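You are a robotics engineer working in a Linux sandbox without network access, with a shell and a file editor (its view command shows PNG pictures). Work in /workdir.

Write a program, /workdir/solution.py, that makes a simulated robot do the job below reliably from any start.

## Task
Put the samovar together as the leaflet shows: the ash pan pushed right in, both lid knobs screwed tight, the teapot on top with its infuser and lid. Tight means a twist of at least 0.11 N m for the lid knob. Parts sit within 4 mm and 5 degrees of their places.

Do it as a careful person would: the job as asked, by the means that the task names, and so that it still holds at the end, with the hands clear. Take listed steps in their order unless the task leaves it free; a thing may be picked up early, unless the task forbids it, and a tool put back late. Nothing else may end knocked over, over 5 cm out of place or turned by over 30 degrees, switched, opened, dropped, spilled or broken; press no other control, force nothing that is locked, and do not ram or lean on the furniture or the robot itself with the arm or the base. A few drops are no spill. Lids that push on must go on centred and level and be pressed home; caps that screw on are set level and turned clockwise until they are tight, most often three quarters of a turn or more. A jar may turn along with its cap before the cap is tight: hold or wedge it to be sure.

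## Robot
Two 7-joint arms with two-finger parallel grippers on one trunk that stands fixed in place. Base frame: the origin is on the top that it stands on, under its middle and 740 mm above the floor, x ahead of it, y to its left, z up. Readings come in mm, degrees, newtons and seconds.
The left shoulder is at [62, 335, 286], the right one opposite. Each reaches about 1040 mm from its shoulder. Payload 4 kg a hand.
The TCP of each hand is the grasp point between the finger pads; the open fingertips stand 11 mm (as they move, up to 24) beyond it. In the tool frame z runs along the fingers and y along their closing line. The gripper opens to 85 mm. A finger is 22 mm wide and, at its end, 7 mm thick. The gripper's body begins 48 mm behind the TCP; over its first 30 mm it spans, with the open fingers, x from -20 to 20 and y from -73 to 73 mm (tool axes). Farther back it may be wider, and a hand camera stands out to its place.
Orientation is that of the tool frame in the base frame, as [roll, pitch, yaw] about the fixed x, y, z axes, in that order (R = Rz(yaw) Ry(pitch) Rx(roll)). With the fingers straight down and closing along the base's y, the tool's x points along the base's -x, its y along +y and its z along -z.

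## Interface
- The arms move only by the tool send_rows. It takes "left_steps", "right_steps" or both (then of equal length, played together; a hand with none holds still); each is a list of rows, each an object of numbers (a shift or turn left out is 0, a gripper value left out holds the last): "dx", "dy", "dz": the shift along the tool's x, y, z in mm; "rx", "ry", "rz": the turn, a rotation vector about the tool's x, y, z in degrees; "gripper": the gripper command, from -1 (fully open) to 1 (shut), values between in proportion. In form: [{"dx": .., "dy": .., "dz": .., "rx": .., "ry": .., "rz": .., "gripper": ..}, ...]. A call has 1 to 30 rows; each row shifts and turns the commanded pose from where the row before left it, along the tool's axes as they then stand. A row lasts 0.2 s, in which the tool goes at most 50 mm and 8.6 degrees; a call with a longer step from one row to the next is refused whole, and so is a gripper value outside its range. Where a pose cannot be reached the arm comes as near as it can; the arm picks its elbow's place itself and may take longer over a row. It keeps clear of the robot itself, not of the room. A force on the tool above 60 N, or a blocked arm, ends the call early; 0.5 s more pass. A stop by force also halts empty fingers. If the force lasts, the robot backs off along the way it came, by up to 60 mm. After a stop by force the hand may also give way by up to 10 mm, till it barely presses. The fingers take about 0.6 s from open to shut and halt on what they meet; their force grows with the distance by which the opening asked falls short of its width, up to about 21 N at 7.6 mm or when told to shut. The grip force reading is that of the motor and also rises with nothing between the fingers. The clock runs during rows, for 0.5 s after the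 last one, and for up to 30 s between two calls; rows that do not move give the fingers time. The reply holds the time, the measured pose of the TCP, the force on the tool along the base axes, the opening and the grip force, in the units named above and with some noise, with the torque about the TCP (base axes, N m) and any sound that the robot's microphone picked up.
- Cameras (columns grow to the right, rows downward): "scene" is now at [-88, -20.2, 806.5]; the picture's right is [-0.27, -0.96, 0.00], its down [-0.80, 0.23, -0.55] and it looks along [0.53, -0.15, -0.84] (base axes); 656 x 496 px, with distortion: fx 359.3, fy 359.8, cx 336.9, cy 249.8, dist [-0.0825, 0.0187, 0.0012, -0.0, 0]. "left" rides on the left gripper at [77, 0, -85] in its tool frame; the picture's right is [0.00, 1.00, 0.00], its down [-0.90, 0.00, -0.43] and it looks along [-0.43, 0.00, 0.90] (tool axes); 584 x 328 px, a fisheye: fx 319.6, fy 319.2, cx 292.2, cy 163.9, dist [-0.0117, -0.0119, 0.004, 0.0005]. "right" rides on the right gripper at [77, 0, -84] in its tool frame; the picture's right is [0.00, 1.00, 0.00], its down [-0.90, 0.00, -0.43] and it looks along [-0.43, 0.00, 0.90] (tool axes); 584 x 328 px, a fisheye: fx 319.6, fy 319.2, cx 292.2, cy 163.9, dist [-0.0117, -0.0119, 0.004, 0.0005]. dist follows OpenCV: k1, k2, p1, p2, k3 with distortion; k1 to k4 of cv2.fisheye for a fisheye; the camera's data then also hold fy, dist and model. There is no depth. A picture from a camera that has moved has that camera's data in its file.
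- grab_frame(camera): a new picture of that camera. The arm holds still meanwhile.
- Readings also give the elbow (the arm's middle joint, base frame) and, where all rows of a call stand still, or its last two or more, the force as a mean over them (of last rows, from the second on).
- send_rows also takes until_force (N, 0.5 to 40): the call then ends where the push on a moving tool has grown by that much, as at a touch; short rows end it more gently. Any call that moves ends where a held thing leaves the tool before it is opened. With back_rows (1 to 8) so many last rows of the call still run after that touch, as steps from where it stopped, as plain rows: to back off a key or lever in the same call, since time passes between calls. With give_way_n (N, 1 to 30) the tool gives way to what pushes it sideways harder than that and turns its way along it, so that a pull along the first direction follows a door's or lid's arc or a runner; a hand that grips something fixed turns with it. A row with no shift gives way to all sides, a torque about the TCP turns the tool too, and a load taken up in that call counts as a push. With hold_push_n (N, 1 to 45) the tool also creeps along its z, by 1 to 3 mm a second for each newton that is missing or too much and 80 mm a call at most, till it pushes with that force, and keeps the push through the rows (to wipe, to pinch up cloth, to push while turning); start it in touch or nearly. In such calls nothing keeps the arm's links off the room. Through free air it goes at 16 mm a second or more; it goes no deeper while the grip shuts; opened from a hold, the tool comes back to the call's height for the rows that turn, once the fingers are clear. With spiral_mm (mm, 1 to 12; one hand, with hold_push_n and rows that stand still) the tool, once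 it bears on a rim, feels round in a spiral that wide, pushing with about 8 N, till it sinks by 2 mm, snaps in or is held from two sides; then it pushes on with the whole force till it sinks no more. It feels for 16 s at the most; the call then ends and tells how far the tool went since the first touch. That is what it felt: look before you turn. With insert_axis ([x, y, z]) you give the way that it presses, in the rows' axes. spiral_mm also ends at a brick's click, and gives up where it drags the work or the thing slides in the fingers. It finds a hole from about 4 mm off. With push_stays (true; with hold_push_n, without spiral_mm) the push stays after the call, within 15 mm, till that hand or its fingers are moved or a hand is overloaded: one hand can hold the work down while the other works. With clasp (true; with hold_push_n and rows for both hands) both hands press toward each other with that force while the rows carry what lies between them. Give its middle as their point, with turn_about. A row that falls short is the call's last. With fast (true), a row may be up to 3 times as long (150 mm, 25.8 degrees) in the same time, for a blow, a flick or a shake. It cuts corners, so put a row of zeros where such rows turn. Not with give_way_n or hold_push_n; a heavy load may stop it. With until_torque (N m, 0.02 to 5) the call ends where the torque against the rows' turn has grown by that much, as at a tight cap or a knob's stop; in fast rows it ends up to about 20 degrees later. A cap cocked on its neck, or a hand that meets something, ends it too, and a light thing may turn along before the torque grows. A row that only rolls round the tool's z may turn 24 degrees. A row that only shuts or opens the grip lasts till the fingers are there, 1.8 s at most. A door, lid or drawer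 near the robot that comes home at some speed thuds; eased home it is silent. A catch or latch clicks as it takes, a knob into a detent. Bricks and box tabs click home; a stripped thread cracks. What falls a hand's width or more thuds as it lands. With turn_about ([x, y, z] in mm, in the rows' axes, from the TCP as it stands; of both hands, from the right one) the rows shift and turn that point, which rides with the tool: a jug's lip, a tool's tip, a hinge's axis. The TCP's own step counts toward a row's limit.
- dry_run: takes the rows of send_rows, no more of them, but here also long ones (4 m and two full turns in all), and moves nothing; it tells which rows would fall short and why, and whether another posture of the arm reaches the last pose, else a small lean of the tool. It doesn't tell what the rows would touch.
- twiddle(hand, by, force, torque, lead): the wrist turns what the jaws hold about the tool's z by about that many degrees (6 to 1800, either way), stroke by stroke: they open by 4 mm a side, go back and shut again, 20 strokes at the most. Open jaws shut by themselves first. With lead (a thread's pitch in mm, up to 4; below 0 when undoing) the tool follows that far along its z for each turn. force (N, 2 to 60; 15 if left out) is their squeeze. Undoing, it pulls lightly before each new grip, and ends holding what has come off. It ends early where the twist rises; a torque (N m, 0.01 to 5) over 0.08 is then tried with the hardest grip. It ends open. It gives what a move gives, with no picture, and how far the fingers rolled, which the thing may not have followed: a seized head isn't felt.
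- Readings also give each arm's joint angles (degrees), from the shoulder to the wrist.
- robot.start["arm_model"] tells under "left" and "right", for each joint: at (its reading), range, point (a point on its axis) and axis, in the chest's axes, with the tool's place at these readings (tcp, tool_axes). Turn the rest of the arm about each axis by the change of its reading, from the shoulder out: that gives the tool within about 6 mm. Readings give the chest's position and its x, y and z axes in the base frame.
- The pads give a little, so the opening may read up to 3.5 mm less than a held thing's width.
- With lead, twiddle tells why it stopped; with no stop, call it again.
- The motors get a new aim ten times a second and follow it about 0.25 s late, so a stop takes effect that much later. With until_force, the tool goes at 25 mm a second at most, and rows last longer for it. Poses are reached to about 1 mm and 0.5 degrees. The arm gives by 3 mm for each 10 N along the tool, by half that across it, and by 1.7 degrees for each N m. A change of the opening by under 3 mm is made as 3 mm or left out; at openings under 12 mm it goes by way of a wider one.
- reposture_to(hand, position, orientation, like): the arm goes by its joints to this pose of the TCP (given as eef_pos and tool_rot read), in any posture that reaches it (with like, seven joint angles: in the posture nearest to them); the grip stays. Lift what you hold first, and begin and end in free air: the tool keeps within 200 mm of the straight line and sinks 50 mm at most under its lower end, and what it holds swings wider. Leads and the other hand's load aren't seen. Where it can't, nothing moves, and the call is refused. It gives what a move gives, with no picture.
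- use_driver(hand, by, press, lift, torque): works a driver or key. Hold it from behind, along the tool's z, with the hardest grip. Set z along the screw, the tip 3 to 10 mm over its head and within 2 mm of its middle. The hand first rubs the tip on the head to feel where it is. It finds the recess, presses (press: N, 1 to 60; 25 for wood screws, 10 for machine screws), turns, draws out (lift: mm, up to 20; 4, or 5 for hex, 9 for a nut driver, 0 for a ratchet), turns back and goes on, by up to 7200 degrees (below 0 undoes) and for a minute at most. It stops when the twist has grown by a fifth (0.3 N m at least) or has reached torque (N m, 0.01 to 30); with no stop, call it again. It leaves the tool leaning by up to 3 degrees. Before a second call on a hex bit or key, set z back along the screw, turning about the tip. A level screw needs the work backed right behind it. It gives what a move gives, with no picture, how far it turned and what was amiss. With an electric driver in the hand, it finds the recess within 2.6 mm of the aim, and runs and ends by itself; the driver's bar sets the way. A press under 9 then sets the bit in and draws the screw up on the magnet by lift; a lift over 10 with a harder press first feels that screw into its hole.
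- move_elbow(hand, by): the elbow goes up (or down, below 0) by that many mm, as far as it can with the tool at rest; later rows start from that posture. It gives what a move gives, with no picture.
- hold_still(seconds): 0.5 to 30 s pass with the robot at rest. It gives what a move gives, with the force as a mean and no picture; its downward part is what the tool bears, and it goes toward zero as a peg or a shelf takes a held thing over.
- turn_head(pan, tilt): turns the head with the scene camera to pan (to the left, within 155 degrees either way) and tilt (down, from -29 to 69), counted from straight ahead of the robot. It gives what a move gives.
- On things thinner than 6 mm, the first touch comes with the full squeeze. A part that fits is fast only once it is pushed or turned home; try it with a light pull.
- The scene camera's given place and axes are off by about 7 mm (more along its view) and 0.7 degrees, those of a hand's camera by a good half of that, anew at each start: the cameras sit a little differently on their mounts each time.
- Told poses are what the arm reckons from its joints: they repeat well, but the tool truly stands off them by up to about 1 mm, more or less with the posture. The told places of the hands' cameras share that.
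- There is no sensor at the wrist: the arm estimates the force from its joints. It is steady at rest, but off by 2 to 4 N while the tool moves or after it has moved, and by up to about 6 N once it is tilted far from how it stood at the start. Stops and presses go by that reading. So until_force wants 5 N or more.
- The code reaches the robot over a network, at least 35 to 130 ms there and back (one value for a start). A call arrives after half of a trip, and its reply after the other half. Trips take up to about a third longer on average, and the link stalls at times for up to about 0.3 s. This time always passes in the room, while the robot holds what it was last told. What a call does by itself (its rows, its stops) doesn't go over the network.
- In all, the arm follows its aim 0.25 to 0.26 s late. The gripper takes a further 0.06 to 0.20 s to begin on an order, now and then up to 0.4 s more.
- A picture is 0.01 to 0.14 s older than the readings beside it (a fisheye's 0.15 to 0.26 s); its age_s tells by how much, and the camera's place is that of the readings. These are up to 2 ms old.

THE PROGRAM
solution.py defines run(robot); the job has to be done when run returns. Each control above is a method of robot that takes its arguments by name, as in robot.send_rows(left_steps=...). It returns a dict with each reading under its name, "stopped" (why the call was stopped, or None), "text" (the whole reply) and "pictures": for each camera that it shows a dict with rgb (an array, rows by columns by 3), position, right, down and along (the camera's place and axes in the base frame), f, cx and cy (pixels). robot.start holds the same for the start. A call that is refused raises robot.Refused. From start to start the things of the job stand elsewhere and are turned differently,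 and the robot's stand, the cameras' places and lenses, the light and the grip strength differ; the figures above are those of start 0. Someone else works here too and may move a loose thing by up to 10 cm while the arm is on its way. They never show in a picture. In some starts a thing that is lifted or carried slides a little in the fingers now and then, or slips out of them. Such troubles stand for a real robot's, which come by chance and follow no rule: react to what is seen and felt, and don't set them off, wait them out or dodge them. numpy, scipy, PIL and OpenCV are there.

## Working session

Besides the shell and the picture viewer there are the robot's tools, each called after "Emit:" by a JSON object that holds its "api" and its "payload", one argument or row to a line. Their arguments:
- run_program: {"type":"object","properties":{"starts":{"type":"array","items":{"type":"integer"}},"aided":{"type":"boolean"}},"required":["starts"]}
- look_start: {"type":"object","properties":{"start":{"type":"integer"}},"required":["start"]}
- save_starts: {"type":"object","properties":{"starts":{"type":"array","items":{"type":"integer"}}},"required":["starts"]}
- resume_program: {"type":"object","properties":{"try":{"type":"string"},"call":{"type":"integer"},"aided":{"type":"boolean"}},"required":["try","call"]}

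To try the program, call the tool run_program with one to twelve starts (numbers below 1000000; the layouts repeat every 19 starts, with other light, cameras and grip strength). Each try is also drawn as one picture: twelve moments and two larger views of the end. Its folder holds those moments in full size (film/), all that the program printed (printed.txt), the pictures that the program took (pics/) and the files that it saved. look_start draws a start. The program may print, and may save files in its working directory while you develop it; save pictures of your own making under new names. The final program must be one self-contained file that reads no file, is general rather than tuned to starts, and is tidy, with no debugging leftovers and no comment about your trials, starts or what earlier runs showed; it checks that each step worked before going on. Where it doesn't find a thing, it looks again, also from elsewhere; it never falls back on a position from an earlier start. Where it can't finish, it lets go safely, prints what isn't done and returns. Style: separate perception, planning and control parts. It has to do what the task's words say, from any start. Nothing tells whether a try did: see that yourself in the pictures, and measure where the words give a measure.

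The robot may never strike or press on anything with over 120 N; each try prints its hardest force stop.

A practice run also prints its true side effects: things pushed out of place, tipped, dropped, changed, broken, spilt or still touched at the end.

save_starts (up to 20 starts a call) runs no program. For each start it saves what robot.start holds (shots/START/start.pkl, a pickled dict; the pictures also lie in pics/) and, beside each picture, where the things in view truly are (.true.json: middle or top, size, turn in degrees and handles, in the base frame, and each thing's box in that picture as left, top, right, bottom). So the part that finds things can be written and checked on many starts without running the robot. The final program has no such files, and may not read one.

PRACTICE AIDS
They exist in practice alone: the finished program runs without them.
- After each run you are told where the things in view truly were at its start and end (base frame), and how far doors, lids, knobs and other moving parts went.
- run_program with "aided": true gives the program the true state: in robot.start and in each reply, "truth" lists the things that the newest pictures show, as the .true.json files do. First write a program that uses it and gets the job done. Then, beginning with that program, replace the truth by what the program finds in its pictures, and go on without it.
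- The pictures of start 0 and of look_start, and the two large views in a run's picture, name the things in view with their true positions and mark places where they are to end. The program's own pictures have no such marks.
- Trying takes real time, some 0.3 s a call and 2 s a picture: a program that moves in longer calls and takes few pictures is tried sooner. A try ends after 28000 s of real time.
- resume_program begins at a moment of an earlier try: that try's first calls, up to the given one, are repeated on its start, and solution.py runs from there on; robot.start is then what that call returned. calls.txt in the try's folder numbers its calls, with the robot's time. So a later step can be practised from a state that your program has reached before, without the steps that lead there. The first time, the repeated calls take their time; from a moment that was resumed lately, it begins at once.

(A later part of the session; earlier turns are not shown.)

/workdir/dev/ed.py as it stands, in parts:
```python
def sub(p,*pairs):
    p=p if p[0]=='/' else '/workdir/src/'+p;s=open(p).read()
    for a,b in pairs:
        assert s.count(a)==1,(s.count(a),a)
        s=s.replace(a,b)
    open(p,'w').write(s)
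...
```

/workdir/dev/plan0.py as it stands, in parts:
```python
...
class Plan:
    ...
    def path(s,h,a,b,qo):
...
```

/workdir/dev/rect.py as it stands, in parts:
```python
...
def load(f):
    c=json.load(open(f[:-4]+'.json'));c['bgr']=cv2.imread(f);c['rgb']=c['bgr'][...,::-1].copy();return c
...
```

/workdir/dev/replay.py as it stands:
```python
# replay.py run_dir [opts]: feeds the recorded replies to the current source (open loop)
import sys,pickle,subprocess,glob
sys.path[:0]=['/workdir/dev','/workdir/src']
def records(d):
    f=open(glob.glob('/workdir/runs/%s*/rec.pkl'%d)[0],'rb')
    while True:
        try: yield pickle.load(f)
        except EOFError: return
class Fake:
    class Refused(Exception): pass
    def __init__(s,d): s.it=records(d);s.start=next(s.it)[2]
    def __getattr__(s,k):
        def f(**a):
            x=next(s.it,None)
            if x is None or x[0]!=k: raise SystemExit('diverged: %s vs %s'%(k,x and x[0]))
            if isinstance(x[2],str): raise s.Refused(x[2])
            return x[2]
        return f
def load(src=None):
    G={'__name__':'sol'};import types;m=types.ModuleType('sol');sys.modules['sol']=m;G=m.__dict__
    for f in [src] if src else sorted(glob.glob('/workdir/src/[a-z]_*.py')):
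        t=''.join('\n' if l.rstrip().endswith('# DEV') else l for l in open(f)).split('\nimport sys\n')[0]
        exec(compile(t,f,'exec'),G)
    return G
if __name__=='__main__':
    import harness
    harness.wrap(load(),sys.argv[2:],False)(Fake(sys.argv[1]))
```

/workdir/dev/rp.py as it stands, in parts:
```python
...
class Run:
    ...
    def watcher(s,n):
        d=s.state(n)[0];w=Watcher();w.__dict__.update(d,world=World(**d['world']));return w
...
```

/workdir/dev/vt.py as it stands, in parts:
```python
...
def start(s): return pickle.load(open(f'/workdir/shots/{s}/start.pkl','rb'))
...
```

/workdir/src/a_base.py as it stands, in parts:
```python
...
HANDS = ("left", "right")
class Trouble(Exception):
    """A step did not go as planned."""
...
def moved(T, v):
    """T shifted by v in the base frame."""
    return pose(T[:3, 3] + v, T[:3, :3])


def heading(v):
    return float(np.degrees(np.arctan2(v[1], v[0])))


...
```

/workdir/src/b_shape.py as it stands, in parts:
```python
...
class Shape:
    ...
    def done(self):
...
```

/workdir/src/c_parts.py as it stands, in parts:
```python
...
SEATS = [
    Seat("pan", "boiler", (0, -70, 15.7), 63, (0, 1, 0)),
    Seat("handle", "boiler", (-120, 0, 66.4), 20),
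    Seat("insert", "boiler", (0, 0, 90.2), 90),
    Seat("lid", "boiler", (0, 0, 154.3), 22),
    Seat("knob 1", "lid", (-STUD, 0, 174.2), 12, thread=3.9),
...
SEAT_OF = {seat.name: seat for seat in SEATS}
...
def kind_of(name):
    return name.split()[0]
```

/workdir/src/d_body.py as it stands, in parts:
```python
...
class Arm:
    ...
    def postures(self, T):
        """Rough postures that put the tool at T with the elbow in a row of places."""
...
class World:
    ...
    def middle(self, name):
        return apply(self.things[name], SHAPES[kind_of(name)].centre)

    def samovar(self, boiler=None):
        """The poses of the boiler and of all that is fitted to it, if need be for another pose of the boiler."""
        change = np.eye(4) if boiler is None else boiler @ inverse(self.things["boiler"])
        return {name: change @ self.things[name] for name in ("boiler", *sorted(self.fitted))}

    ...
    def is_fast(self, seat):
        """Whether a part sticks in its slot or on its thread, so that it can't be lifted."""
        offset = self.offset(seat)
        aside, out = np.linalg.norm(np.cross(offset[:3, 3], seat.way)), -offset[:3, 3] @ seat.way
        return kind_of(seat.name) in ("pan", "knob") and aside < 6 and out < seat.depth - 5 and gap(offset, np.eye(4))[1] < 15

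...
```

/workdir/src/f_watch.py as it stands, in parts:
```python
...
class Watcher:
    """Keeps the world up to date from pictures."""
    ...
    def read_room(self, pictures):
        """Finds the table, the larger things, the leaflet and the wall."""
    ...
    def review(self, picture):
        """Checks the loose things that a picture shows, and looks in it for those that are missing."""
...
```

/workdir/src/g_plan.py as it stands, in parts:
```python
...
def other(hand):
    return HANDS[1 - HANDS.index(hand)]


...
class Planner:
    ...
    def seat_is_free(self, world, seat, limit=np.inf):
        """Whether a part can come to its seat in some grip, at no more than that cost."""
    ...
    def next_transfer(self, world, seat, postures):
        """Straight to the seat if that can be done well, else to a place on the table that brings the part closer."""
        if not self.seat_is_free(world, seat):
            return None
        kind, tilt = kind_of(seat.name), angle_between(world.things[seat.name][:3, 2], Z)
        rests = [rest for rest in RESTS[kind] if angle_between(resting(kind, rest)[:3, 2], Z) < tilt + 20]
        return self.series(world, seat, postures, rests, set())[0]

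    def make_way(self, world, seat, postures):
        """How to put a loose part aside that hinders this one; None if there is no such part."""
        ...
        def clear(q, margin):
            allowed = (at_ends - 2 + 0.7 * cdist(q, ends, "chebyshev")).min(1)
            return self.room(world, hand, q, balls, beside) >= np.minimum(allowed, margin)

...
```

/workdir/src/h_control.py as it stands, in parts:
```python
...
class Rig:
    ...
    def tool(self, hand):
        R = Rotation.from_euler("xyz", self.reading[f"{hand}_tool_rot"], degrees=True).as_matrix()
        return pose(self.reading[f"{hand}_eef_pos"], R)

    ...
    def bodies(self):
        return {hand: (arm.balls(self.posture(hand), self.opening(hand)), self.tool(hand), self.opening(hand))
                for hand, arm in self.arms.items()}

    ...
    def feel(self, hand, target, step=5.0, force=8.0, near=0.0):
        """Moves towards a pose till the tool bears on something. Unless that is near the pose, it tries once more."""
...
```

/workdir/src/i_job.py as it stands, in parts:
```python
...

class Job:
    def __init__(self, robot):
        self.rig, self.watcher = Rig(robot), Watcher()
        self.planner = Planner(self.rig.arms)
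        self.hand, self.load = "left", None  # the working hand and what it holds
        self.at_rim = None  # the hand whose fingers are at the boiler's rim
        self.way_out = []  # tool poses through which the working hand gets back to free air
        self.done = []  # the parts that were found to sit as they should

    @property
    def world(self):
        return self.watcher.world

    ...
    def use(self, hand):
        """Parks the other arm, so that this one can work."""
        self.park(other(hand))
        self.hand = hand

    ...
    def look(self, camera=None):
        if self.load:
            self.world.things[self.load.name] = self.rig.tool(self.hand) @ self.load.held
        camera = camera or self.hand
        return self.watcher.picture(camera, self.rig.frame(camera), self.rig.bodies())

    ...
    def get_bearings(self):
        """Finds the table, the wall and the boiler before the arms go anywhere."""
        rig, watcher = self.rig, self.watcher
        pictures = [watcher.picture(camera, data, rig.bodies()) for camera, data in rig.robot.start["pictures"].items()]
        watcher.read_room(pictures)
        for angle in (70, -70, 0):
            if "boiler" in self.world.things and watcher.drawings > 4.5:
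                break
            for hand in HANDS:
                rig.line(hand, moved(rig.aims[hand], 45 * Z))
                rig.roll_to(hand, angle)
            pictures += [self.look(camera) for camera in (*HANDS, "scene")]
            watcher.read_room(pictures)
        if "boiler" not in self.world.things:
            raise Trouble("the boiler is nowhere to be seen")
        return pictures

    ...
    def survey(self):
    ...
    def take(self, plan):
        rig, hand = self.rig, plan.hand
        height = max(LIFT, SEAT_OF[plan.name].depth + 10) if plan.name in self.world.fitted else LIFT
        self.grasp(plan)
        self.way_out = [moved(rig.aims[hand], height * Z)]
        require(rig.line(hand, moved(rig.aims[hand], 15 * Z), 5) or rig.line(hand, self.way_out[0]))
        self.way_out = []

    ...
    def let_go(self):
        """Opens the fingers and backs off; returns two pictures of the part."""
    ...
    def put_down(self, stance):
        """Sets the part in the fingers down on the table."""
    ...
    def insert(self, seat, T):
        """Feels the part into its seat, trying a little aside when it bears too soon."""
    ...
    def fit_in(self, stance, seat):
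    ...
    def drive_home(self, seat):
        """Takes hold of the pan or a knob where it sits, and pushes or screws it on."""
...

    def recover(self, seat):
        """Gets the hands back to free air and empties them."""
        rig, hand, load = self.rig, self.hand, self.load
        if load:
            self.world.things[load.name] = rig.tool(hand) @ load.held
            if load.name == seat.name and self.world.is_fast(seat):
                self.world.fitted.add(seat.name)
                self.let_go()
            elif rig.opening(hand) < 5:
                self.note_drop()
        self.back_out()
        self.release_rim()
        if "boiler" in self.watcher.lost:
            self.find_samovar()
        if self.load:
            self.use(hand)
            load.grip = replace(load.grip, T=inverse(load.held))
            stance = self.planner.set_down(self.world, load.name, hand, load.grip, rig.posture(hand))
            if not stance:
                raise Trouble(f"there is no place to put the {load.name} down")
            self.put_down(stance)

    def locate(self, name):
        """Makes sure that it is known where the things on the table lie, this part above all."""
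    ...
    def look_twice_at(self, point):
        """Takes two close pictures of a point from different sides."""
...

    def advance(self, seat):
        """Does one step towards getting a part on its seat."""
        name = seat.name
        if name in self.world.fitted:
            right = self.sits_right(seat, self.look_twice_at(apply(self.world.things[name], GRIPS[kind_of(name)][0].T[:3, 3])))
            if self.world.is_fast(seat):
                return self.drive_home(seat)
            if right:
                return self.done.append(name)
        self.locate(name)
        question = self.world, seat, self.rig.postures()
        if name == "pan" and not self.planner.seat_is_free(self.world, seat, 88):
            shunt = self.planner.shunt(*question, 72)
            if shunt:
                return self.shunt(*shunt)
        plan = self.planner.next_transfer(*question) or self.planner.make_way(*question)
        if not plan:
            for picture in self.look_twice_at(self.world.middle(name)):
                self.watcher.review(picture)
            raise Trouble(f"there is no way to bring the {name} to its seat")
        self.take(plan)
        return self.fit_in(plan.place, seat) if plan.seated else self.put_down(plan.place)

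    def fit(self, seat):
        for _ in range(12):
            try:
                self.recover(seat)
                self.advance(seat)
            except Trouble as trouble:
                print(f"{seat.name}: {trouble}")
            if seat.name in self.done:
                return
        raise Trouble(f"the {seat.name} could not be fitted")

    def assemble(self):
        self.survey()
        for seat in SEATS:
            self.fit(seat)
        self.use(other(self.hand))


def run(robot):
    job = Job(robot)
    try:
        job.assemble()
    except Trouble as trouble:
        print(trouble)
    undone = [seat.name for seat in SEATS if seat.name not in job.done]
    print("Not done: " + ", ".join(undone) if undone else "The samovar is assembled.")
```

```bash
cd /workdir && cat src/d_body.py && cat dev/harness.py dev/rp.py dev/log dev/simplan.py
```

```text
from c_parts import *  # DEV


def spin_matrices(axis, angles):
    K = np.cross(np.eye(3), axis)
    a = np.radians(angles)[:, None, None]
    return np.eye(3) + np.sin(a) * K + (1 - np.cos(a)) * (K @ K)


def hand_balls(opening):
    """Balls (x, y, z, radius) that cover the gripper and its camera, in the tool's frame."""
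    y, tip, knuckle = opening / 2, finger_tip(opening), 60 + opening / 12
    half = [(x, y + dy, tip - 0.5, 0.5) for x in (-10.5, 0, 10.5) for dy in (0.5, 6.5)]
    half += [(x, y + dy, tip - dz, 3.5) for x in (-7.5, 0, 7.5) for dy in (3.5, 9.5) for dz in (9, 17, 25, 33)]
    half += [(x, y + 11, tip - 42, 9) for x in (-7, 7)] + [(x, y + 21, tip - 52, 12) for x in (-8, 8)]
    half += [(x, knuckle - 13, tip - 86, 16) for x in (-7, 7)] + [(0, (y + knuckle) / 2 + 4, tip - 69, 17)]
    half += [(0, 18, -70, 24), (0, 44, -92, 24), (45, 25, -165, 36)]
    middle = [(0, 0, -100, 42), (0, 0, -125, 42), (0, 0, -150, 46), (78, 0, -99, 28), (50, 0, -122, 28)]
    return np.vstack([half, np.multiply(half, (1, -1, 1, 1)), middle])


class Arm:
    """Kinematics of one arm; joint angles come as arrays of shape (n, 7)."""

    # Balls that cover the links: between which joints, how far along, and the radius.
    LINKS = np.array([(0, 1, -0.6, 55), (0, 1, 0, 52), (0, 1, 0.5, 52), (1, 3, 0, 62), (1, 3, 0.15, 56), (1, 3, 0.3, 54),
                      (1, 3, 0.45, 54), (1, 3, 0.6, 54), (1, 3, 0.75, 56), (1, 3, 0.88, 60), (3, 5, 0, 66),
                      (3, 5, 0.2, 56), (3, 5, 0.4, 50), (3, 5, 0.6, 48), (3, 5, 0.8, 52), (5, 6, 0, 56),
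                      (5, 6, 0.35, 52), (5, 6, 0.7, 46), (5, 6, 1, 46), (5, 6, 1.3, 44)])

    def __init__(self, model, chest):
        points, axes = np.array(model["point"], float), unit(model["axis"])
        tool = pose(model["tcp"], Rotation.from_matrix(np.array(model["tool_axes"]).T).as_matrix())
        for i, angle in enumerate(model["at"]):
            back = pose(points[i]) @ turn(axes[i], -angle) @ pose(-points[i])
            points[i + 1:], axes[i + 1:] = apply(back, points[i + 1:]), axes[i + 1:] @ back[:3, :3].T
            tool = back @ tool
        self.points, self.axes, self.tool = apply(chest, points), axes @ chest[:3, :3].T, chest @ tool
        self.signs = np.sign(self.axes[:, 1] + self.axes[:, 2])
        self.clockwise = np.sign(self.axes[6] @ self.tool[:3, 2])  # the sense of the last joint
        self.low, self.high = np.array(model["range"], float).T
        self.low[5] = 5.0
        self.shoulder = self.points[1]
        self.upper, self.fore = self.points[3, 2] - self.points[1, 2], self.points[5, 2] - self.points[3, 2]
        self.hand = self.tool[2, 3] - self.points[5, 2]

    def forward(self, q):
        """Joint points, joint axes and the tool's pose."""
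        q = np.atleast_2d(q)
        R, p = np.tile(np.eye(3), (len(q), 1, 1)), np.tile(self.points[0], (len(q), 1))
        points, axes = np.empty((len(q), 7, 3)), np.empty((len(q), 7, 3))
        links = np.diff(np.vstack([self.points, self.tool[:3, 3]]), axis=0)
        for i in range(7):
            points[:, i], axes[:, i] = p, R @ self.axes[i]
            R = R @ spin_matrices(self.axes[i], q[:, i])
            p = p + R @ links[i]
        T = np.tile(np.eye(4), (len(q), 1, 1))
        T[:, :3, :3], T[:, :3, 3] = R @ self.tool[:3, :3], p
        return points, axes, T

    def tool_pose(self, q):
        return self.forward(q)[2][0]

    def link_balls(self, q):
        """The middles of the links' balls, and the tool's pose."""
        points, _, T = self.forward(q)
        a, b, s = self.LINKS[:, 0].astype(int), self.LINKS[:, 1].astype(int), self.LINKS[:, 2:3]
        return points[:, a] * (1 - s) + points[:, b] * s, T

    def balls(self, q, opening):
        """All balls of the arm in one posture."""
        links, T = self.link_balls(q)
        hand = hand_balls(opening)
        return np.vstack([np.c_[links[0], self.LINKS[:, 3]], np.c_[apply(T[0], hand[:, :3]), hand[:, 3]]])

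    def slack(self, q):
        """How far the joints are from their ends."""
        return np.minimum(q - self.low, self.high - q).min(axis=-1)

    def reaches(self, T):
        span = np.linalg.norm(T[..., :3, 3] - self.hand * T[..., :3, 2] - self.shoulder, axis=-1)
        return (span > 260) & (span < self.upper + self.fore - 8)

    def refine(self, q, T, rounds=5):
        """The postures nearest to q that put the tool at T, and which of them do."""
        q = np.array(q, float, ndmin=2)
        for i in range(rounds + 1):
            points, axes, now = self.forward(q)
            D = T[..., :3, :3] @ now[:, :3, :3].transpose(0, 2, 1)
            twist = 0.5 * np.stack([D[:, 2, 1] - D[:, 1, 2], D[:, 0, 2] - D[:, 2, 0], D[:, 1, 0] - D[:, 0, 1]], 1)
            error = np.hstack([T[..., :3, 3] - now[:, :3, 3], 300 * twist])
            done = np.linalg.norm(error, axis=1) < 0.3
            if i == rounds or done.all():
                return q, done
            J = np.concatenate([np.cross(axes, now[:, None, :3, 3] - points), 300 * axes], axis=2)
            step = J @ np.linalg.solve(J.transpose(0, 2, 1) @ J + 20 * np.eye(6), error[..., None])
            q += np.clip(np.degrees(step[..., 0]), -15, 15)

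    def postures(self, T):
        """Rough postures that put the tool at T with the elbow in a row of places."""
        if not self.reaches(T):
            return np.empty((0, 7))
        reach = T[:3, 3] - self.hand * T[:3, 2] - self.shoulder
        span = np.linalg.norm(reach)
        along = reach / span
        up = unit(Z - along * along[2] + 1e-6 * X)
        foot = (span ** 2 + self.upper ** 2 - self.fore ** 2) / (2 * span)
        a = np.radians(np.arange(-90, 91, 10))[:, None]
        elbow = foot * along + np.sqrt(self.upper ** 2 - foot ** 2) * (np.cos(a) * up + np.sin(a) * np.cross(along, up))
        side, elbow = np.repeat([1, -1], len(elbow)), np.tile(elbow, (2, 1))
        q1 = np.degrees(np.arctan2(side * elbow[:, 1], side * elbow[:, 0]))
        q2 = side * np.degrees(np.arccos(np.clip(elbow[:, 2] / self.upper, -1, 1)))
        R = spin_matrices(Z, q1) @ spin_matrices(Y, q2)
        fore = np.einsum("nji,nj->ni", R, unit(reach - elbow))
        q3, q4 = np.degrees(np.arctan2(fore[:, 1], fore[:, 0])), np.degrees(np.arccos(fore[:, 2]))
        R = R @ spin_matrices(Z, q3) @ spin_matrices(Y, q4)
        W = R.transpose(0, 2, 1) @ T[:3, :3] @ self.tool[:3, :3].T
        q5, q7 = np.degrees(np.arctan2(W[:, 1, 2], W[:, 0, 2])), np.degrees(np.arctan2(W[:, 2, 1], -W[:, 2, 0]))
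        q = np.column_stack([q1, q2, q3, q4, q5, np.degrees(np.arccos(np.clip(W[:, 2, 2], -1, 1))), q7]) * self.signs
        return q[self.slack(q) > 3]


@dataclass
class World:
    """What is known to stand where."""
    things: dict = field(default_factory=lambda: {"mast": np.eye(4), "head": np.eye(4)})
    table: tuple = None  # its pose and its half sizes
    fitted: set = field(default_factory=set)  # the parts that are at their seats

    def changed(self, **poses):
        """A copy with some things elsewhere, or without those given as None."""
        things = {name: T for name, T in {**self.things, **poses}.items() if T is not None}
        return World(things, self.table, self.fitted)

    def middle(self, name):
        return apply(self.things[name], SHAPES[kind_of(name)].centre)

    def samovar(self, boiler=None):
        """The poses of the boiler and of all that is fitted to it, if need be for another pose of the boiler."""
        change = np.eye(4) if boiler is None else boiler @ inverse(self.things["boiler"])
        return {name: change @ self.things[name] for name in ("boiler", *sorted(self.fitted))}

    def goal(self, seat):
        """Where a part is to sit, given where the part that carries it does."""
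        boiler = self.things["boiler"]
        carrier = nearest_alike(seat.on, self.things[seat.on], boiler @ PLACES[seat.on])
        return pose([*apply(carrier @ inverse(PLACES[seat.on]), seat.place)[:2], seat.place[2]], boiler[:3, :3])

    def offset(self, seat):
        """How a part lies in the frame of its goal."""
        goal = self.goal(seat)
        return inverse(goal) @ nearest_alike(kind_of(seat.name), self.things[seat.name], goal)

    def is_fast(self, seat):
        """Whether a part sticks in its slot or on its thread, so that it can't be lifted."""
        offset = self.offset(seat)
        aside, out = np.linalg.norm(np.cross(offset[:3, 3], seat.way)), -offset[:3, 3] @ seat.way
        return kind_of(seat.name) in ("pan", "knob") and aside < 6 and out < seat.depth - 5 and gap(offset, np.eye(4))[1] < 15

    def turn_lid_with(self, seat):
        """Turns the lid and its knobs to where this knob was seen."""
        lid = self.things["lid"]
        was, seen = (heading(T[:3, 3] - lid[:3, 3]) for T in (self.goal(seat), self.things[seat.name]))
        self.things["lid"] = lid @ turn(Z, seen - was)
        self.things.update({each.name: self.goal(each) for each in SEATS if each.thread and each.name in self.fitted and each != seat})

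    def top(self):
        """The top of the samovar."""
        height = max(apply(T, SHAPES[kind_of(name)].skin)[:, 2].max() for name, T in self.samovar().items())
        return apply(self.things["boiler"], height * Z)

    def inside_table(self, points):
        T, half = self.table
        return (half - np.abs(apply(inverse(T), points)[..., :2])).min(-1)

    def floor(self, points):
        """The height of what a loose part would rest on at these points."""
        if "block" not in self.things:
            return np.zeros(points.shape[:-1])
        return BLOCK[2] * (np.abs(apply(inverse(self.things["block"]), points)[..., :2]) < BLOCK[:2]).all(-1)

    def floors_about(self, point, span):
        return np.unique(self.floor(point + span * np.mgrid[-1:2, -1:2, 0:1].reshape(3, -1).T))

    def has_place(self, name, T):
        """Whether a thing at that pose would rest on the table or the block, clear of the others."""
        shape, others = SHAPES[kind_of(name)], self.changed(**{name: None})
        points = apply(T, np.vstack([shape.skin, shape.centre]))
        borne = np.abs(others.floors_about(points[-1], 5) - points[:, 2].min()).min() < 5
        return borne and self.inside_table(points[-1]) > -10 and others.room(points[None], 0.0)[0] > -6

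    def room(self, centres, radii, enough=40.0, table=True):
        """The least gap between each set of balls and the table or the things on it."""
        points, radii = centres.reshape(-1, 3), np.broadcast_to(radii, centres.shape[:-1]).ravel()
        d = np.minimum(points[:, 2] - radii + (0 if table else enough), enough)
        for name, T in self.things.items():
            shape = SHAPES[kind_of(name)]
            near = np.flatnonzero(np.sum((points - self.middle(name)) ** 2, 1) < (shape.radius + radii + enough) ** 2)
            if len(near):
                d[near] = np.minimum(d[near], shape.distance((points[near] - T[:3, 3]) @ T[:3, :3]) - radii[near])
        return d.reshape(centres.shape[:-1]).min(-1)
# tracing + recording of all robot replies (for offline replay)
import pickle,time,json,warnings,numpy as np,traceback,sys,zlib
np.set_printoptions(suppress=True,linewidth=220,precision=2)
NAMES={'samovar boiler':'boiler','ash pan':'pan','tap handle':'handle','charcoal insert':'insert','boiler lid':'lid','teapot ring':'ring','enamel teapot':'teapot','tea infuser':'infuser','teapot lid':'potlid','lid knob':'knob','small parts block':'block','samovar leaflet':'leaflet'}
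class Rec:
    def __init__(s,robot,record):
        s.r=robot;s.start=robot.start;s.Refused=robot.Refused;s.f=open('rec.pkl','wb') if record else None;s.n=0;s.truth=robot.start.get('truth');s.put(('start',{},robot.start))
    def put(s,x):
        if s.f: pickle.dump(x,s.f);s.f.flush()
    def __getattr__(s,k):
        def f(**a):
            s.n+=1
            try: r=getattr(s.r,k)(**a)
            except s.Refused as e: s.put((k,a,str(e)));raise
            s.put((k,a,r))
            if k=='grab_frame': s.truth=r.get('truth')
            return r
        return f
def wrap(G,opts,record=True):
    g=type('G',(),{})();g.__dict__=G;run0=G['run'];S={}
    def P(*a): print('[%d t%.0f c%.0f]'%(S['rec'].n,S['job'].rig.reading['time_s'],time.process_time()-S['c0']),*a,flush=True)
    def after(cls,name,fn):
        f=getattr(cls,name)
        def w(self,*a,**k):
            r=f(self,*a,**k)
            try: fn(self,r,*a,**k)
            except Exception: traceback.print_exc(file=sys.stdout)
            return r
        setattr(cls,name,w)
    def before(cls,name,fn):
        f=getattr(cls,name)
        def w(self,*a,**k):
            fn(self,*a,**k);return f(self,*a,**k)
        setattr(cls,name,w)
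    def vec(T): return np.r_[T[:3,3],g.rotvec(T[:3,:3])]
    def tr(name,T=None):
        t=S['rec'].truth;w=S['job'].world
        if not t or (T is None and name not in w.things): return ''
        T=w.things[name] if T is None else T;k=g.kind_of(name);c=g.apply(T,g.SHAPES[k].centre)
        L=[x for x in t if NAMES.get(x['name'])==k]
        if not L: return ''
        x=min(L,key=lambda x:np.linalg.norm(c-x['centre']))
        return '<%s est-true %s yaw %s tilt %.1f/%s>'%(name,(c-x['centre']).round(1),'%.1f'%g.wrap(g.heading(T[:3,0])-x['yaw'],360/g.REPEATS[k]) if g.REPEATS[k]<24 else '-',g.angle_between(T[:3,2],g.Z),x['tilt'])
    G['P'],G['tr'],G['S']=P,tr,S
    before(g.Job,'__init__',lambda j,r:S.update(job=j))
    def mv(rig,r,hand,aim,control,args):
        T=rig.tool(hand);rd=rig.reading;guard='until_force' in args or 'until_torque' in args
        q=np.array(args['like']) if 'like' in args else None
        if r or guard or rd.get('heard') or (q is not None and np.abs(rig.posture(hand)-q).max()>8):
            P('   ',control[:4],hand,'at',T[:3,3].round(1),'err',(T[:3,3]-aim[:3,3]).round(1),'F',rig.force(hand),'op',rig.opening(hand),rd.get('heard') or '',(r or '')[:70],'' if q is None else (q.round(),rig.posture(hand).round()))
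    after(g.Rig,'move',mv)
    after(g.Rig,'twiddle',lambda rig,r,hand,**k:P('    twiddle',rig.tool(hand)[:3,3],rig.posture(hand).round(),{k:v for k,v in rig.reading.items() if not k.startswith(('left','right','chest','text','pictures','truth','head '))}))
    W=g.Watcher
    after(W,'read_room',lambda w,r,p:P('room',w.world.table[1]*2,'drawings %.1f'%w.drawings,w.world.things['leaflet'][:2,3].round(),tr('leaflet'),tr('boiler')))
    after(W,'calibrate_hand',lambda w,r,p:P('mount',p[0].camera,vec(w.mounts[p[0].camera]),[round(g.judge(x,w.world.things,'boiler').quality,2) for x in p],tr('boiler')))
    after(W,'calibrate_head',lambda w,r,p:P('mount scene',vec(w.mounts['scene'])))
    def rv0(w,p,*a): S['old']=dict(w.world.things)
    def rv(w,r,p,*a):
        ch=['%s %s'%(n,'new' if n not in S['old'] else '%.0f'%np.linalg.norm(g.apply(S['old'][n],g.SHAPES[g.kind_of(n)].centre)-w.world.middle(n))) for n,T in w.world.things.items() if n not in S['old'] or np.linalg.norm(g.apply(S['old'][n],g.SHAPES[g.kind_of(n)].centre)-w.world.middle(n))>6]
        if ch or w.missing(): P('  review',p.camera,'changed',ch,'missing',w.missing())
    before(W,'review',rv0);after(W,'review',rv)
    def qs(w,ps,n): return ' '.join('%.2f/%.2f/%.2f'%(v.share,v.edges,v.colours) for v in (g.judge(p,w.world.things,n) for p in ps))
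    after(W,'measure',lambda w,r,ps,n:n in w.world.fitted or P('  measure',n,w.world.middle(n).round(1),qs(w,ps,n),tr(n)))
    def ins(w,r,ps,seat):
        n=seat.name;goal=w.world.goal(seat);T=g.nearest_alike(g.kind_of(n),w.world.things[n],goal)
        P('  inspect',n,r,'off',vec(g.inverse(goal)@T),qs(w,ps,n),tr(n))
    after(W,'inspect',ins)
    def fs0(w,*a,**k): S['b']=w.world.things['boiler']
    before(W,'follow_samovar',fs0)
    after(W,'follow_samovar',lambda w,r,p,f=None,c="boiler":P("  samovar moved",vec(g.inverse(S['b'])@w.world.things['boiler'])[[0,1,5]],qs(w,[p],'lid' if 'lid' in w.world.fitted else 'boiler'),tr(c)))
    def inf(w,r,p,n,tool,held):
        if r is None: P('  in fingers',n,'unseen',tr(n));return
        l=S['job'].load;s=g.shift(z=15);v=g.judge(p,{**w.world.things,n:tool@r},n)
        P('  in fingers',n,vec(g.inverse(s)@r@g.inverse(l.taken)@s),'%.2f/%.2f/%.2f'%(v.share,v.edges,v.colours),'op',S['job'].rig.opening(S['job'].hand),tr(n,tool@l.taken))
    after(W,'in_fingers',inf)
    before(g.Job,'take',lambda j,t:P('TAKE',t.name,t.hand,'seat' if t.seated else 'table %s'%t.place.T[:2,3].round(),'lean',t.grip.lean,'w',t.grip.width,'cost %.0f'%t.cost,t.pick.q.round(),t.place.q.round()))
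    before(g.Job,'look_at',lambda j,p,*a:P('LOOK AT',p))
    after(g.Job,'insert',lambda j,r,seat,T:P('  inserted',seat.name,'short %.1f'%(j.rig.tool(j.hand)[2,3]-T[2,3])))
    after(g.Job,'push_pan',lambda j,r,seat,T:P('  pan short %.1f'%((j.tool_for(j.world.goal(seat))-j.rig.tool(j.hand))[:3,3]@j.world.goal(seat)[:3,1])))
    before(g.Job,'shunt',lambda j,h,st,c:P('SHUNT',h,vec(g.inverse(c[0])@c[-1])))
    def dump(j,seat):
        P('STATE',seat.name);w=j.watcher;pickle.dump((dict(w.__dict__,world=w.world.__dict__),j.planner.parks,j.hand,j.done),open('state%d.pkl'%S['rec'].n,'wb'))
    before(g.Job,'advance',dump)
    def restore(path):
        def survey(j):
            d,j.planner.parks,j.hand,*x=pickle.load(open(path,'rb'));j.watcher.__dict__.update(d,world=g.World(**d['world']));j.done=x[0] if x else list(j.world.fitted);j.world.fitted=set(j.world.fitted)
            for n,T in j.world.things.items(): j.world.things[n]=g.pose(T[:3,3],g.Rotation.from_matrix(T[:3,:3]).as_matrix())
        g.Job.survey=survey
    G['restore']=restore
    after(W,'sight_samovar',lambda w,r,p:P('  sight samovar',p.camera,r,qs(w,[p],'lid' if 'lid' in w.world.fitted else 'boiler'),tr('boiler')))
    def case(kind):
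        def f(w,ps,*a):
            if record: pickle.dump((kind,[p.n for p in (ps if isinstance(ps,list) else [ps])],a,dict(w.__dict__,world=dict(w.world.__dict__),spots=None,searched=None)),S.setdefault('cases',None) or S.__setitem__('cases',open('cases.pkl','wb')) or S['cases']);S['cases'].flush()
        before(W,kind,f)
    for k in ('in_fingers','measure','follow_samovar','review','sight_samovar'): case(k)
    after(W,'picture',lambda w,r,*a:setattr(r,'n',S['rec'].n))
    def run(robot):
        warnings.simplefilter('ignore');S['c0']=time.process_time();S['rec']=Rec(robot,record);t0=time.time()
        for o in opts: exec(open(o).read() if o.endswith('.py') else o,G)
        try: run0(S['rec'])
        except Exception: traceback.print_exc(file=sys.stdout)
        P('END real %.0f s'%(time.time()-t0))
    return run
# helpers to rebuild pictures of a recorded run: R=Run('019'); w=R.watcher(n); p=R.pic(n,w)
import sys;sys.path[:0]=['/workdir/dev','/workdir/src']
from vt import *
from i_job import *
from replay import records
import glob,re
class Run:
    def __init__(s,d):
        s.d=glob.glob('/workdir/runs/%s*'%d)[0];s.L=list(records(d));s.rig=Rig(type('R',(),{'start':s.L[0][2]}))
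    def state(s,n):
        k=max(k for k in (int(re.findall(r'state(\d+)',f)[0]) for f in glob.glob(s.d+'/state*.pkl')) if k<=n)
        return pickle.load(open(s.d+'/state%d.pkl'%k,'rb'))
    def watcher(s,n):
        d=s.state(n)[0];w=Watcher();w.__dict__.update(d,world=World(**d['world']));return w
    def at(s,n):
        s.rig.reading=[r for k,a,r in s.L[:n+1] if not isinstance(r,str) and 'left_eef_pos' in r][-1];return s.rig
    def pic(s,n,w):
        k,a,r=s.L[n];return w.picture(a['camera'],r['pictures'][a['camera']],s.at(n).bodies())
    def truth(s,n,name): return [t for t in s.L[n][2]['truth'] if NAMES.get(t['name'])==name]
    def frames(s,cam=None): return [i for i,(k,a,r) in enumerate(s.L) if k=='grab_frame' and cam in(None,a['camera'])]
#!/bin/bash
# log RUN [from to]: condensed trace
f=$(ls -d /workdir/runs/$1*| head -1)/printed.txt
awk -v a=${2:-0} -v b=${3:-99999} '{ if (match($0,/^\[[0-9]+/)) n=substr($0,2,RLENGTH-1)+0; if (n>=a && n<=b) print }' $f | sed 's/stopped in row \([0-9]*\) ([a-z]* hand): the force on the tool changed.*/STOP/; s/  */ /g; s/est-true //; s/\[ /[/g; s/ \]/]/g; s/ c[0-9]*\]/]/' | cut -c1-${W:-190}
from tw import *
from e_camera import *
np.set_printoptions(suppress=True,linewidth=200)
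tabs=pickle.load(open('/workdir/dev/tables.pkl','rb'))
def world_of(s):
    th=truth_things(s)
    w=World();w.things.update(th);w.table=tabs[s];w.things['wall']=wall_behind(w.table,th['leaflet']);return w
def sim(s,w=None,verbose=True):
    st=pickle.load(open(f'/workdir/shots/{s}/start.pkl','rb'));A=arms_of(st)
    w=w or world_of(s);P=Planner(A);q={h:np.array(st[h+'_joint angles']) for h in HANDS}
    P.choose_parks(w,q);print('==',s,'boiler',w.things['boiler'][:2,3].round(),'slot faces',round(heading(-w.things['boiler'][:3,1])),'leaflet',w.things['leaflet'][:2,3].round(),'parks',P.parks['left'][0],P.parks['right'][0]);q=dict(P.parks);tot=0;bad=0
    for seat in SEATS[:1] if sys.argv[1]=='p' else SEATS:
        if seat.name not in w.things: continue
        goal=w.things['boiler']@pose(seat.place)
        for k in range(7):
            t0=time.time();name=seat.name
            if name=='pan' and not P.seat_is_free(w,seat,85):
                sh=P.shunt(w,seat,q,75)
                if sh:
                    print('  SHUNT',sh[0],sh[1].q.round(),(sh[2][-1]-sh[2][0])[:2,3].round(),round(wrap(heading(sh[2][-1][:3,0])-heading(sh[2][0][:3,0]))),'%.1f s'%(time.time()-t0));w.things['boiler']=sh[2][-1];continue
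                print('  no shunt %.1f s'%(time.time()-t0))
            t=P.next_transfer(w,seat,q)
            if t is None:
                r=P.make_way(w,seat,q)
                if r is None: print('  NO PLAN',name,round(time.time()-t0,1));bad+=1;break
                t=r;name=t.name
            t1=time.time();h=t.hand;o=other(h)
            r0=P.route(w,o,q[o],P.parks[o],hand_balls(85),q[h]) if np.abs(q[o]-P.parks[o]).max()>1 else [q[o]]
            tt=0 if r0 is None else np.abs(np.diff([q[o],*r0],axis=0)).max(1).sum()
            q[o]=P.parks[o]
            r1=P.route(w,h,q[h],t.pick.q,hand_balls(t.grip.spread))
            w2=w.changed(**{name:None})
            r2=P.route(w2,h,t.pick.path[-1],t.place.q,np.vstack([hand_balls(t.grip.width),load_balls(kind_of(name),inverse(t.grip.T))]))
            L=[None if r is None else (len(r),int(np.abs(np.diff([a,*r],axis=0)).max(1).sum())) for a,r in ((q[h],r1),(t.pick.path[-1],r2))]
            tot+=tt+sum(l[1] for l in L if l);fail=r0 is None or None in L
            w.things[name]=t.place.T@inverse(t.grip.T);q[h]=t.place.path[-1];bad+=fail
            if verbose or fail or t.cost>80 or t1-t0>6 or (not t.seated and 'knob' not in name): print('  %-8s %-5s %s lean %4d cost %3d (%2d %2d) %s  plan %.1f route %.1f'%(name,h,'seat' if t.seated else str(w.middle(name).round()),t.grip.lean,t.cost,t.pick.cost,t.place.cost,L,t1-t0,time.time()-t1),t.pick.q.round(),t.place.q.round(),'ROUTEFAIL' if fail else '')
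            if t.place.brace: print('     brace',round(t.place.brace.cost),t.place.brace.q.round(),'y',round(t.grip.T[1,3]),'route',P.route(w.changed(pan=None),o,q[o],t.place.brace.q,hand_balls(60),t.place.q) is not None)
            if t.seated: break
        w.fitted.append(seat.name)
    print('  joint travel time',round(tot/15),'bad',bad)
if __name__=='__main__':
    for s in map(int,sys.argv[2:]): sim(s,verbose=sys.argv[1] in 'vp')
```

```bash
cd /workdir && cat dev/ed.py && cat > /tmp/e.py <<'EOF'
import sys;sys.path.insert(0,'/workdir/dev')
from ed import *
sub('/workdir/src/i_job.py',
('''        pictures = [watcher.picture(camera, data, rig.bodies()) for camera, data in rig.robot.start["pictures"].items()]
        watcher.read_room(pictures)
''','''        pictures = [self.look(camera) for camera in ("scene", *HANDS)]
        watcher.read_room(pictures)
'''),
('''            if self.world.is_fast(seat):
                return self.drive_home(seat)
            if right:
                return self.done.append(name)
        self.locate(name)
        question = self.world, seat, self.rig.postures()
        if name == "pan" and not self.planner.seat_is_free(self.world, seat, 88):
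            shunt = self.planner.shunt(*question, 72)
            if shunt:
                return self.shunt(*shunt)
        plan = self.planner.next_transfer(*question) or self.planner.make_way(*question)
        if not plan:
            for picture in self.look_twice_at(self.world.middle(name)):
                self.watcher.review(picture)
            raise Trouble(f"there is no way to bring the {name} to its seat")
        self.take(plan)
        return self.fit_in(plan.place, seat) if plan.seated else self.put_down(plan.place)
''','''            if self.world.is_fast(seat):
                self.drive_home(seat)
            elif right:
                self.done.append(name)
        if name not in self.done:
            self.locate(name)
            self.bring(seat)
'''),
('''    def advance(self, seat):
''','''    def bring(self, seat):
        """Brings a part to its seat, or makes that easier."""
        question = self.world, seat, self.rig.postures()
        if seat.name == "pan" and not self.planner.seat_is_free(self.world, seat, 88) and (shunt := self.planner.shunt(*question, 72)):
            self.shunt(*shunt)
        elif plan := self.planner.next_transfer(*question) or self.planner.make_way(*question):
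            self.take(plan)
            if plan.seated:
                self.fit_in(plan.place, seat)
            else:
                self.put_down(plan.place)
        else:
            for picture in self.look_twice_at(self.world.middle(seat.name)):
                self.watcher.review(picture)
            raise Trouble(f"there is no way to bring the {seat.name} to its seat")

    def advance(self, seat):
'''),
('''    def assemble(self):
        self.survey()
        for seat in SEATS:
            self.fit(seat)
        self.use(other(self.hand))
''','''    def assemble(self):
        for _ in range(3):
            self.watcher = Watcher()
            if succeeds(self.survey):
                return all(self.fit(seat) for seat in SEATS)
        return False

    def lay_off(self):
        """Lowers the part in the fingers on to whatever is under it, and lets go."""
        rig, hand = self.rig, self.hand
        rig.feel(hand, moved(rig.aims[hand], -rig.tool(hand)[2, 3] * Z), force=6)
        self.let_go()

    def retire(self):
        """Empties the hands and gets them clear."""
        if not succeeds(self.recover) and self.load:
            succeeds(self.lay_off)
        for hand in (self.hand, other(self.hand)) if self.planner.parks else ():
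            succeeds(self.park, hand)
'''),
('''        for _ in range(12):
            try:
                self.recover(seat)
                self.advance(seat)
            except Trouble as trouble:
                print(f"{seat.name}: {trouble}")
            if seat.name in self.done:
                return
        raise Trouble(f"the {seat.name} could not be fitted")
''','''        for _ in range(12):
            if seat.name not in self.done and succeeds(self.recover):
                succeeds(self.advance, seat)
        return seat.name in self.done
'''),
('''    try:
        job.assemble()
    except Trouble as trouble:
        print(trouble)
''','''    job.assemble()
    job.retire()
'''),
('''    def recover(self, seat):
''','''    def recover(self):
'''),
('''            if load.name == seat.name and self.world.is_fast(seat):
                self.world.fitted.add(seat.name)
''','''            if self.world.is_fast(SEAT_OF[load.name]):
                self.world.fitted.add(load.name)
'''),
('''class Job:
''','''def succeeds(step, *arguments):
    """Runs a step and tells whether it went through. The arithmetic can fail on a picture that shows too little."""
    try:
        step(*arguments)
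    except (Trouble, ArithmeticError, LookupError, ValueError) as trouble:
        if not isinstance(trouble, Trouble): import traceback, sys; traceback.print_exc(file=sys.stdout)  # DEV
        print(f"Trouble: {trouble}")
        return False
    return True


class Job:
'''))
sub('/workdir/src/d_body.py',
('''        offset = self.offset(seat)
        aside, out''','''        if kind_of(seat.name) not in ("pan", "knob") or seat.on not in self.samovar():
            return False
        offset = self.offset(seat)
        aside, out'''),
('''return kind_of(seat.name) in ("pan", "knob") and aside < 6''','return aside < 6'))
sub('/workdir/dev/simplan.py',('w.fitted.append','w.fitted.add'))
EOF
python3 /tmp/e.py; dev/log 020_start4 | grep -v "\] send" | tail -50
```

```text
def sub(p,*pairs):
    p=p if p[0]=='/' else '/workdir/src/'+p;s=open(p).read()
    for a,b in pairs:
        assert s.count(a)==1,(s.count(a),a)
        s=s.replace(a,b)
    open(p,'w').write(s)
def cut(f,a,b,new):
    p='/workdir/src/'+f;s=open(p).read();i=s.index(a);j=s.index(b,i);open(p,'w').write(s[:i]+new+s[j:])
[392 t845] review right changed [] missing ['knob 1']
[392 t845] LOOK AT [360. 535. 12.]
[392 t845] LOOK AT [80. 465. 12.]
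[395 t853] review left changed [] missing ['knob 1']
[395 t853] LOOK AT [500. 500. 12.]
[397 t858] review left changed [] missing ['knob 1']
[397 t858] LOOK AT [-25. -60. 12.]
[401 t869] review left changed [] missing ['knob 1']
[401 t869] LOOK AT [150. -270. 12.]
[406 t884] review right changed [] missing ['knob 1']
[406 t884] LOOK AT [-130. 115. 12.]
[412 t904] review left changed [] missing ['knob 1']
[412 t904] LOOK AT [430. 710. 12.]
[412 t904] LOOK AT [465. 395. 12.]
[414 t913] repo left at [100.1 65.8 321.1] err [0.5 0.1 0.1] F [-2.4 1.4 0.2] op 35.6 (array([51., 1., -8., 108., -19., 83., 127.]), array([59., 0., 1., 108., -20., 83., 127.]))
[416 t917] review left changed [] missing ['knob 1']
knob 1: the knob 1 is nowhere to be seen
[416 t917] STATE knob 1
[417 t917] review scene changed [] missing ['knob 1']
[417 t917] LOOK AT [220. 150. 12.]
[419 t921] review left changed [] missing ['knob 1']
[419 t921] LOOK AT [465. 360. 12.]
[421 t926] review left changed [] missing ['knob 1']
[421 t926] LOOK AT [150. -60. 12.]
[424 t931] review left changed [] missing ['knob 1']
[424 t931] LOOK AT [570. 150. 12.]
[426 t935] review left changed [] missing ['knob 1']
[426 t935] LOOK AT [290. 500. 12.]
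[426 t935] LOOK AT [45. 430. 12.]
[429 t943] review left changed [] missing ['knob 1']
[429 t943] LOOK AT [-60. 115. 12.]
[432 t949] review left changed [] missing ['knob 1']
[432 t949] LOOK AT [395. 640. 12.]
[432 t949] LOOK AT [150. 605. 12.]
[436 t959] review left changed [] missing ['knob 1']
[436 t959] LOOK AT [-25. -95. 12.]
[442 t978] review right changed [] missing ['knob 1']
[442 t978] LOOK AT [500. -60. 12.]
[445 t983] review right changed ['knob 1 260'] missing []
[445 t983] LOOK AT [350.58 1.71 25.63]
knob 1: there is no way to bring the knob 1 to its seat
[447 t992] STATE knob 1
[448 t992] LOOK AT [351.36 1.57 25.63]
knob 1: there is no way to bring the knob 1 to its seat
[450 t1000] STATE knob 1
[451 t1000] LOOK AT [351.97 1.41 25.63]
knob 1: there is no way to bring the knob 1 to its seat
the knob 1 could not be fitted
Not done: knob 1, knob 2, ring, teapot, infuser, potlid
[453 t1007] END real 1812 s
```

```bash
cd /workdir && dev/log 020_start4 150 330 | grep -v "\] send" | grep -v "LOOK AT\|changed \[\]" | head -70; cat > /tmp/t.py <<'EOF'
from rp import *
import time
np.set_printoptions(suppress=True,linewidth=200,precision=2)
R=Run('020_start4');w=R.watcher(450);W=w.world;W.fitted=set(W.fitted)
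for n,T in W.things.items(): print(n,W.middle(n).round(),T[:3,2].round(2),round(heading(T[:3,0])))
print(W.fitted)
for t in R.L[451][2]['truth']: print(t['name'],t['centre'],t['yaw'],t['tilt'])
EOF
dev/py /tmp/t.py
```

```text
[150 t276] samovar moved [-0.51 0.4 0.03] 0.84/0.84/0.92 <boiler [-1.1 0.8 -0.] yaw -0.3 tilt 0.0/0>
[150 t276] inspect insert True off [0.17 0.14 -0.49 0.24 0.03 0.] 0.80/0.80/0.99 0.84/0.79/0.97 <insert [-0.1 -0.6 -0.3] yaw - tilt 0.2/0>
[150 t276] STATE lid
[151 t276] TAKE lid left seat lean 0 w 55.3 cost 12 [80. 33. -0. 100. 0. 47. 75.] [18. 4. 1. 116. -0. 60. 146.]
[157 t284] measure lid [138.2 -121. 15.7] 1.00/0.90/0.97 0.93/0.90/0.96 <lid [0.2 1. -0.3] yaw 0.1 tilt 0.0/0>
[161 t288] in fingers lid [0.15 -0.16 0.1 -0.12 0. -0.16] px 0.36 0.85/0.90/0.92 op 56.0 <lid [0.2 0.1 -0.2] yaw 0.1 tilt 0.1/0>
[165 t296] repo left at [349.6 236.7 299.4] err [-0. 0.2 0.3] F [-1.2 -1. -1.8] op 56.0 (array([18., 1., 1., 107., -0., 72., 146.]), array([27., 0., 9., 108., -0., 72., 146.]))
[167 t297] in fingers lid [0.12 -0.21 0.35 -0.15 -0.01 -0.17] px 0.21 0.85/0.87/0.93 op 56.0 <lid [-0.4 0.3 -0.1] yaw -0.2 tilt 0.1/0>
[167 t297] samovar moved [0.25 -0.58 0.01] 0.12/0.68/0.80 <boiler [-0.5 0.6 -0.] yaw -0.3 tilt 0.0/0>
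[169 t299] in fingers lid [0.28 -0.17 0.26 -0.13 0.02 -0.02] px 0.31 0.85/0.79/0.91 op 56.0 <lid [-0. 0.6 0.] yaw -0.1 tilt 0.1/0>
[169 t299] samovar moved [0. 0. 0.] 0.07/0.68/0.78 <boiler [-0.5 0.6 -0.] yaw -0.3 tilt 0.0/0>
[173 t304] inserted lid short -0.1
[178 t308] samovar moved [0. 0. 0.] 0.06/0.56/0.92 <boiler [-0.5 0.6 -0.] yaw -0.3 tilt 0.0/0>
[178 t308] inspect lid True off [0.13 -0.55 -0.89 0.22 0.13 0.24] 0.88/0.88/0.97 0.95/0.88/0.98 <lid [-0.2 -0. -0.8] yaw -0.0 tilt 0.3/0>
[178 t308] STATE knob 1
[179 t308] TAKE knob 1 left table [191. -129.] lean 45 w 21.4 cost 53 [73. 55. 0. 83. 43. 71. 41.] [46. 62. -23. 65. -12. 87. 136.]
[187 t321] measure knob 1 [442.2 -15.3 10.9] 1.00/0.81/0.96 1.00/0.75/0.96 <knob 1 [-0.8 0.7 -0.1] yaw - tilt 89.7/90>
[191 t325] in fingers knob 1 [-1.09 -0.12 1.56 -0.07 -0.67 -0.1] px 0.43 0.89/0.66/0.95 op 22.0 <knob 1 [0.3 0.6 -0.1] yaw - tilt 89.7/90>
[197 t334] in fingers knob 1 [-0.8 0.3 1.39 -0.2 -0.22 -0.13] px 0.67 0.88/0.86/0.97 op 22.0 <knob 1 [-0.4 -0.1 0.2] yaw - tilt 0.2/1>
[204 t341] measure knob 1 [174.7 -124.4 16.4] 1.00/0.75/0.96 1.00/0.80/0.96 <knob 1 [-1.3 0.6 -0.6] yaw - tilt 0.0/0>
[204 t341] STATE knob 1
[205 t341] TAKE knob 1 left seat lean 0 w 21.4 cost 11 [76. 34. -0. 98. 0. 48. 134.] [28. 1. 1. 117. -0. 62. 136.]
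[211 t349] measure knob 1 [175.1 -124.3 16.4] 1.00/0.88/0.96 1.00/0.84/0.96 <knob 1 [-0.9 0.7 -0.6] yaw - tilt 0.0/0>
[215 t352] in fingers knob 1 [-0.36 0.24 0.09 -0.03 -2.62 -0.01] px 1.21 0.90/0.68/0.90 op 21.6 <knob 1 [-0.9 0.7 -0.6] yaw - tilt 0.2/0>
[219 t359] repo left at [313.1 196.3 250.6] err [-0.1 0.5 -0.4] F [-1.5 -0.7 0.8] op 21.6 (array([28., 1., 1., 117., -0., 62., 136.]), array([41., 1., 13., 117., 0., 62., 136.]))
[220 t359] in fingers knob 1 [-0.38 -0.14 0.2 -0.1 0.6 0.] px 1.18 0.89/0.82/0.81 op 21.6 <knob 1 [-0.4 0.5 -0.2] yaw - tilt 0.3/0>
[220 t359] samovar moved [0.24 1.09 -0.16] 0.63/0.88/0.96 <lid [-0.6 0.7 0.] yaw 0.0 tilt 0.0/0>
[224 t376] in fingers knob 1 [-0.17 -0.32 -0.42 0.08 0.46 -0.] px 1.25 0.88/0.81/0.82 op 21.6 <knob 1 [-0.8 0.6 -0.2] yaw - tilt 0.2/0>
[224 t376] samovar moved [-0.38 -0.34 0.13] 0.84/0.84/0.96 <lid [-0.5 0.3 0.] yaw 0.1 tilt 0.0/0>
[226 t380] inserted knob 1 short 3.7
[227 t443] twiddle [312.8 197.9 214.3] [10. 4. -18. 121. 1. 55. 149.] {'stopped': None, 'time_s': 443.4, 'fingers rolled': 1020.0, 'strokes': 6}
[228 t466] twiddle [311.2 199.1 213.9] [19. 4. -8. 121. 0. 55. -32.] {'stopped': 'the twist at the wrist rose to the torque asked for', 'time_s': 465.7, 'fingers rolled': 42.0, 'strokes': 2}
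[233 t469] samovar moved [0.84 -0.07 -0.07] 0.77/0.74/0.95 <lid [-0.7 0.5 0.] yaw 3.1 tilt 0.0/0>
[233 t469] inspect knob 1 True off [-1.17 3.51 -0.07 0.33 0.92 -0.] 1.00/0.77/0.70 1.00/0.81/0.73 <knob 1 [-1.2 -0.1 -1.5] yaw - tilt 1.0/0>
knob 1: the knob 1 sits 4 mm and 1 degrees off
[233 t469] STATE knob 1
[247 t500] repo left at [430.3 299.5 476.6] err [0.5 -0.2 0.1] F [-1.3 -0.3 0.6] op 35.6 (array([4., 2., 0., 74., -1., 95., 86.]), array([18., 2., 15., 74., -1., 95., 87.]))
knob 1: the knob 1 is nowhere to be seen
[263 t536] STATE knob 1
[273 t557] repo left at [386.5 337.9 416.2] err [0.5 0.4 -0.3] F [-1.3 -1. 0.9] op 35.6 (array([-1., 2., 0., 85., 0., 93., 103.]), array([10., 1., 12., 85., -0., 93., 104.]))
[285 t588] repo right at [298.1 -126.3 391.8] err [0.4 -0.3 -0.1] F [1.3 -0.9 0.4] op 28.4 (array([27., -0., -10., 91., -3., 88., 88.]), array([19., 0., -19., 91., -3., 88., 88.]))
knob 1: the knob 1 is nowhere to be seen
[296 t610] STATE knob 1
mast [-49.   0. 363.] [0. 0. 1.] 0
head [-110.    0.  800.] [0. 0. 1.] 0
boiler [321. 207.  90.] [ 0. -0.  1.] 47
leaflet [399. 602. 137.] [0. 0. 1.] 51
wall [-134.  745.  750.] [0. 0. 1.] 41
block [349. -13.  15.] [-0. -0.  1.] 45
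pan [396. 195.  30.] [ 0. -0.  1.] 46
insert [350. 237. 141.] [ 0. -0.  1.] 47
knob 1 [352.   1.  26.] [0.14 0.99 0.  ] 82
handle [269. 150.  89.] [ 0. -0.  1.] 45
infuser [504. 316.  25.] [ 0. -0.  1.] 0
knob 2 [353.   6.  26.] [0.13 0.99 0.  ] 81
lid [351. 237. 170.] [0. 0. 1.] 47
teapot [637. 438.  36.] [-0. -0.  1.] 88
ring [714. 192.  16.] [-0.  0.  1.] 0
potlid [813. 306.  15.] [0. 0. 1.] 0
{'lid', 'pan', 'handle', 'insert'}
samovar boiler [321.0, 206.0, 90.0] 47.0 0
ash pan [395.0, 195.0, 29.0] 46.0 0
tap handle [268.0, 149.0, 90.0] -133.0 0
charcoal insert [351.0, 237.0, 141.0] -5.0 0
boiler lid [352.0, 237.0, 170.0] 44.0 0
teapot ring [714.0, 192.0, 16.0] 125.0 0
enamel teapot [638.0, 438.0, 36.0] 88.0 0
tea infuser [504.0, 315.0, 26.0] 94.0 0
teapot lid [812.0, 306.0, 16.0] 21.0 0
lid knob [352.0, 1.0, 27.0] -95.0 90
lid knob [312.0, 199.0, 192.0] -40.0 0
small parts block [349.0, -13.0, 15.0] 45.0 0
samovar leaflet [398.0, 598.0, 133.0] 51.0 0
```

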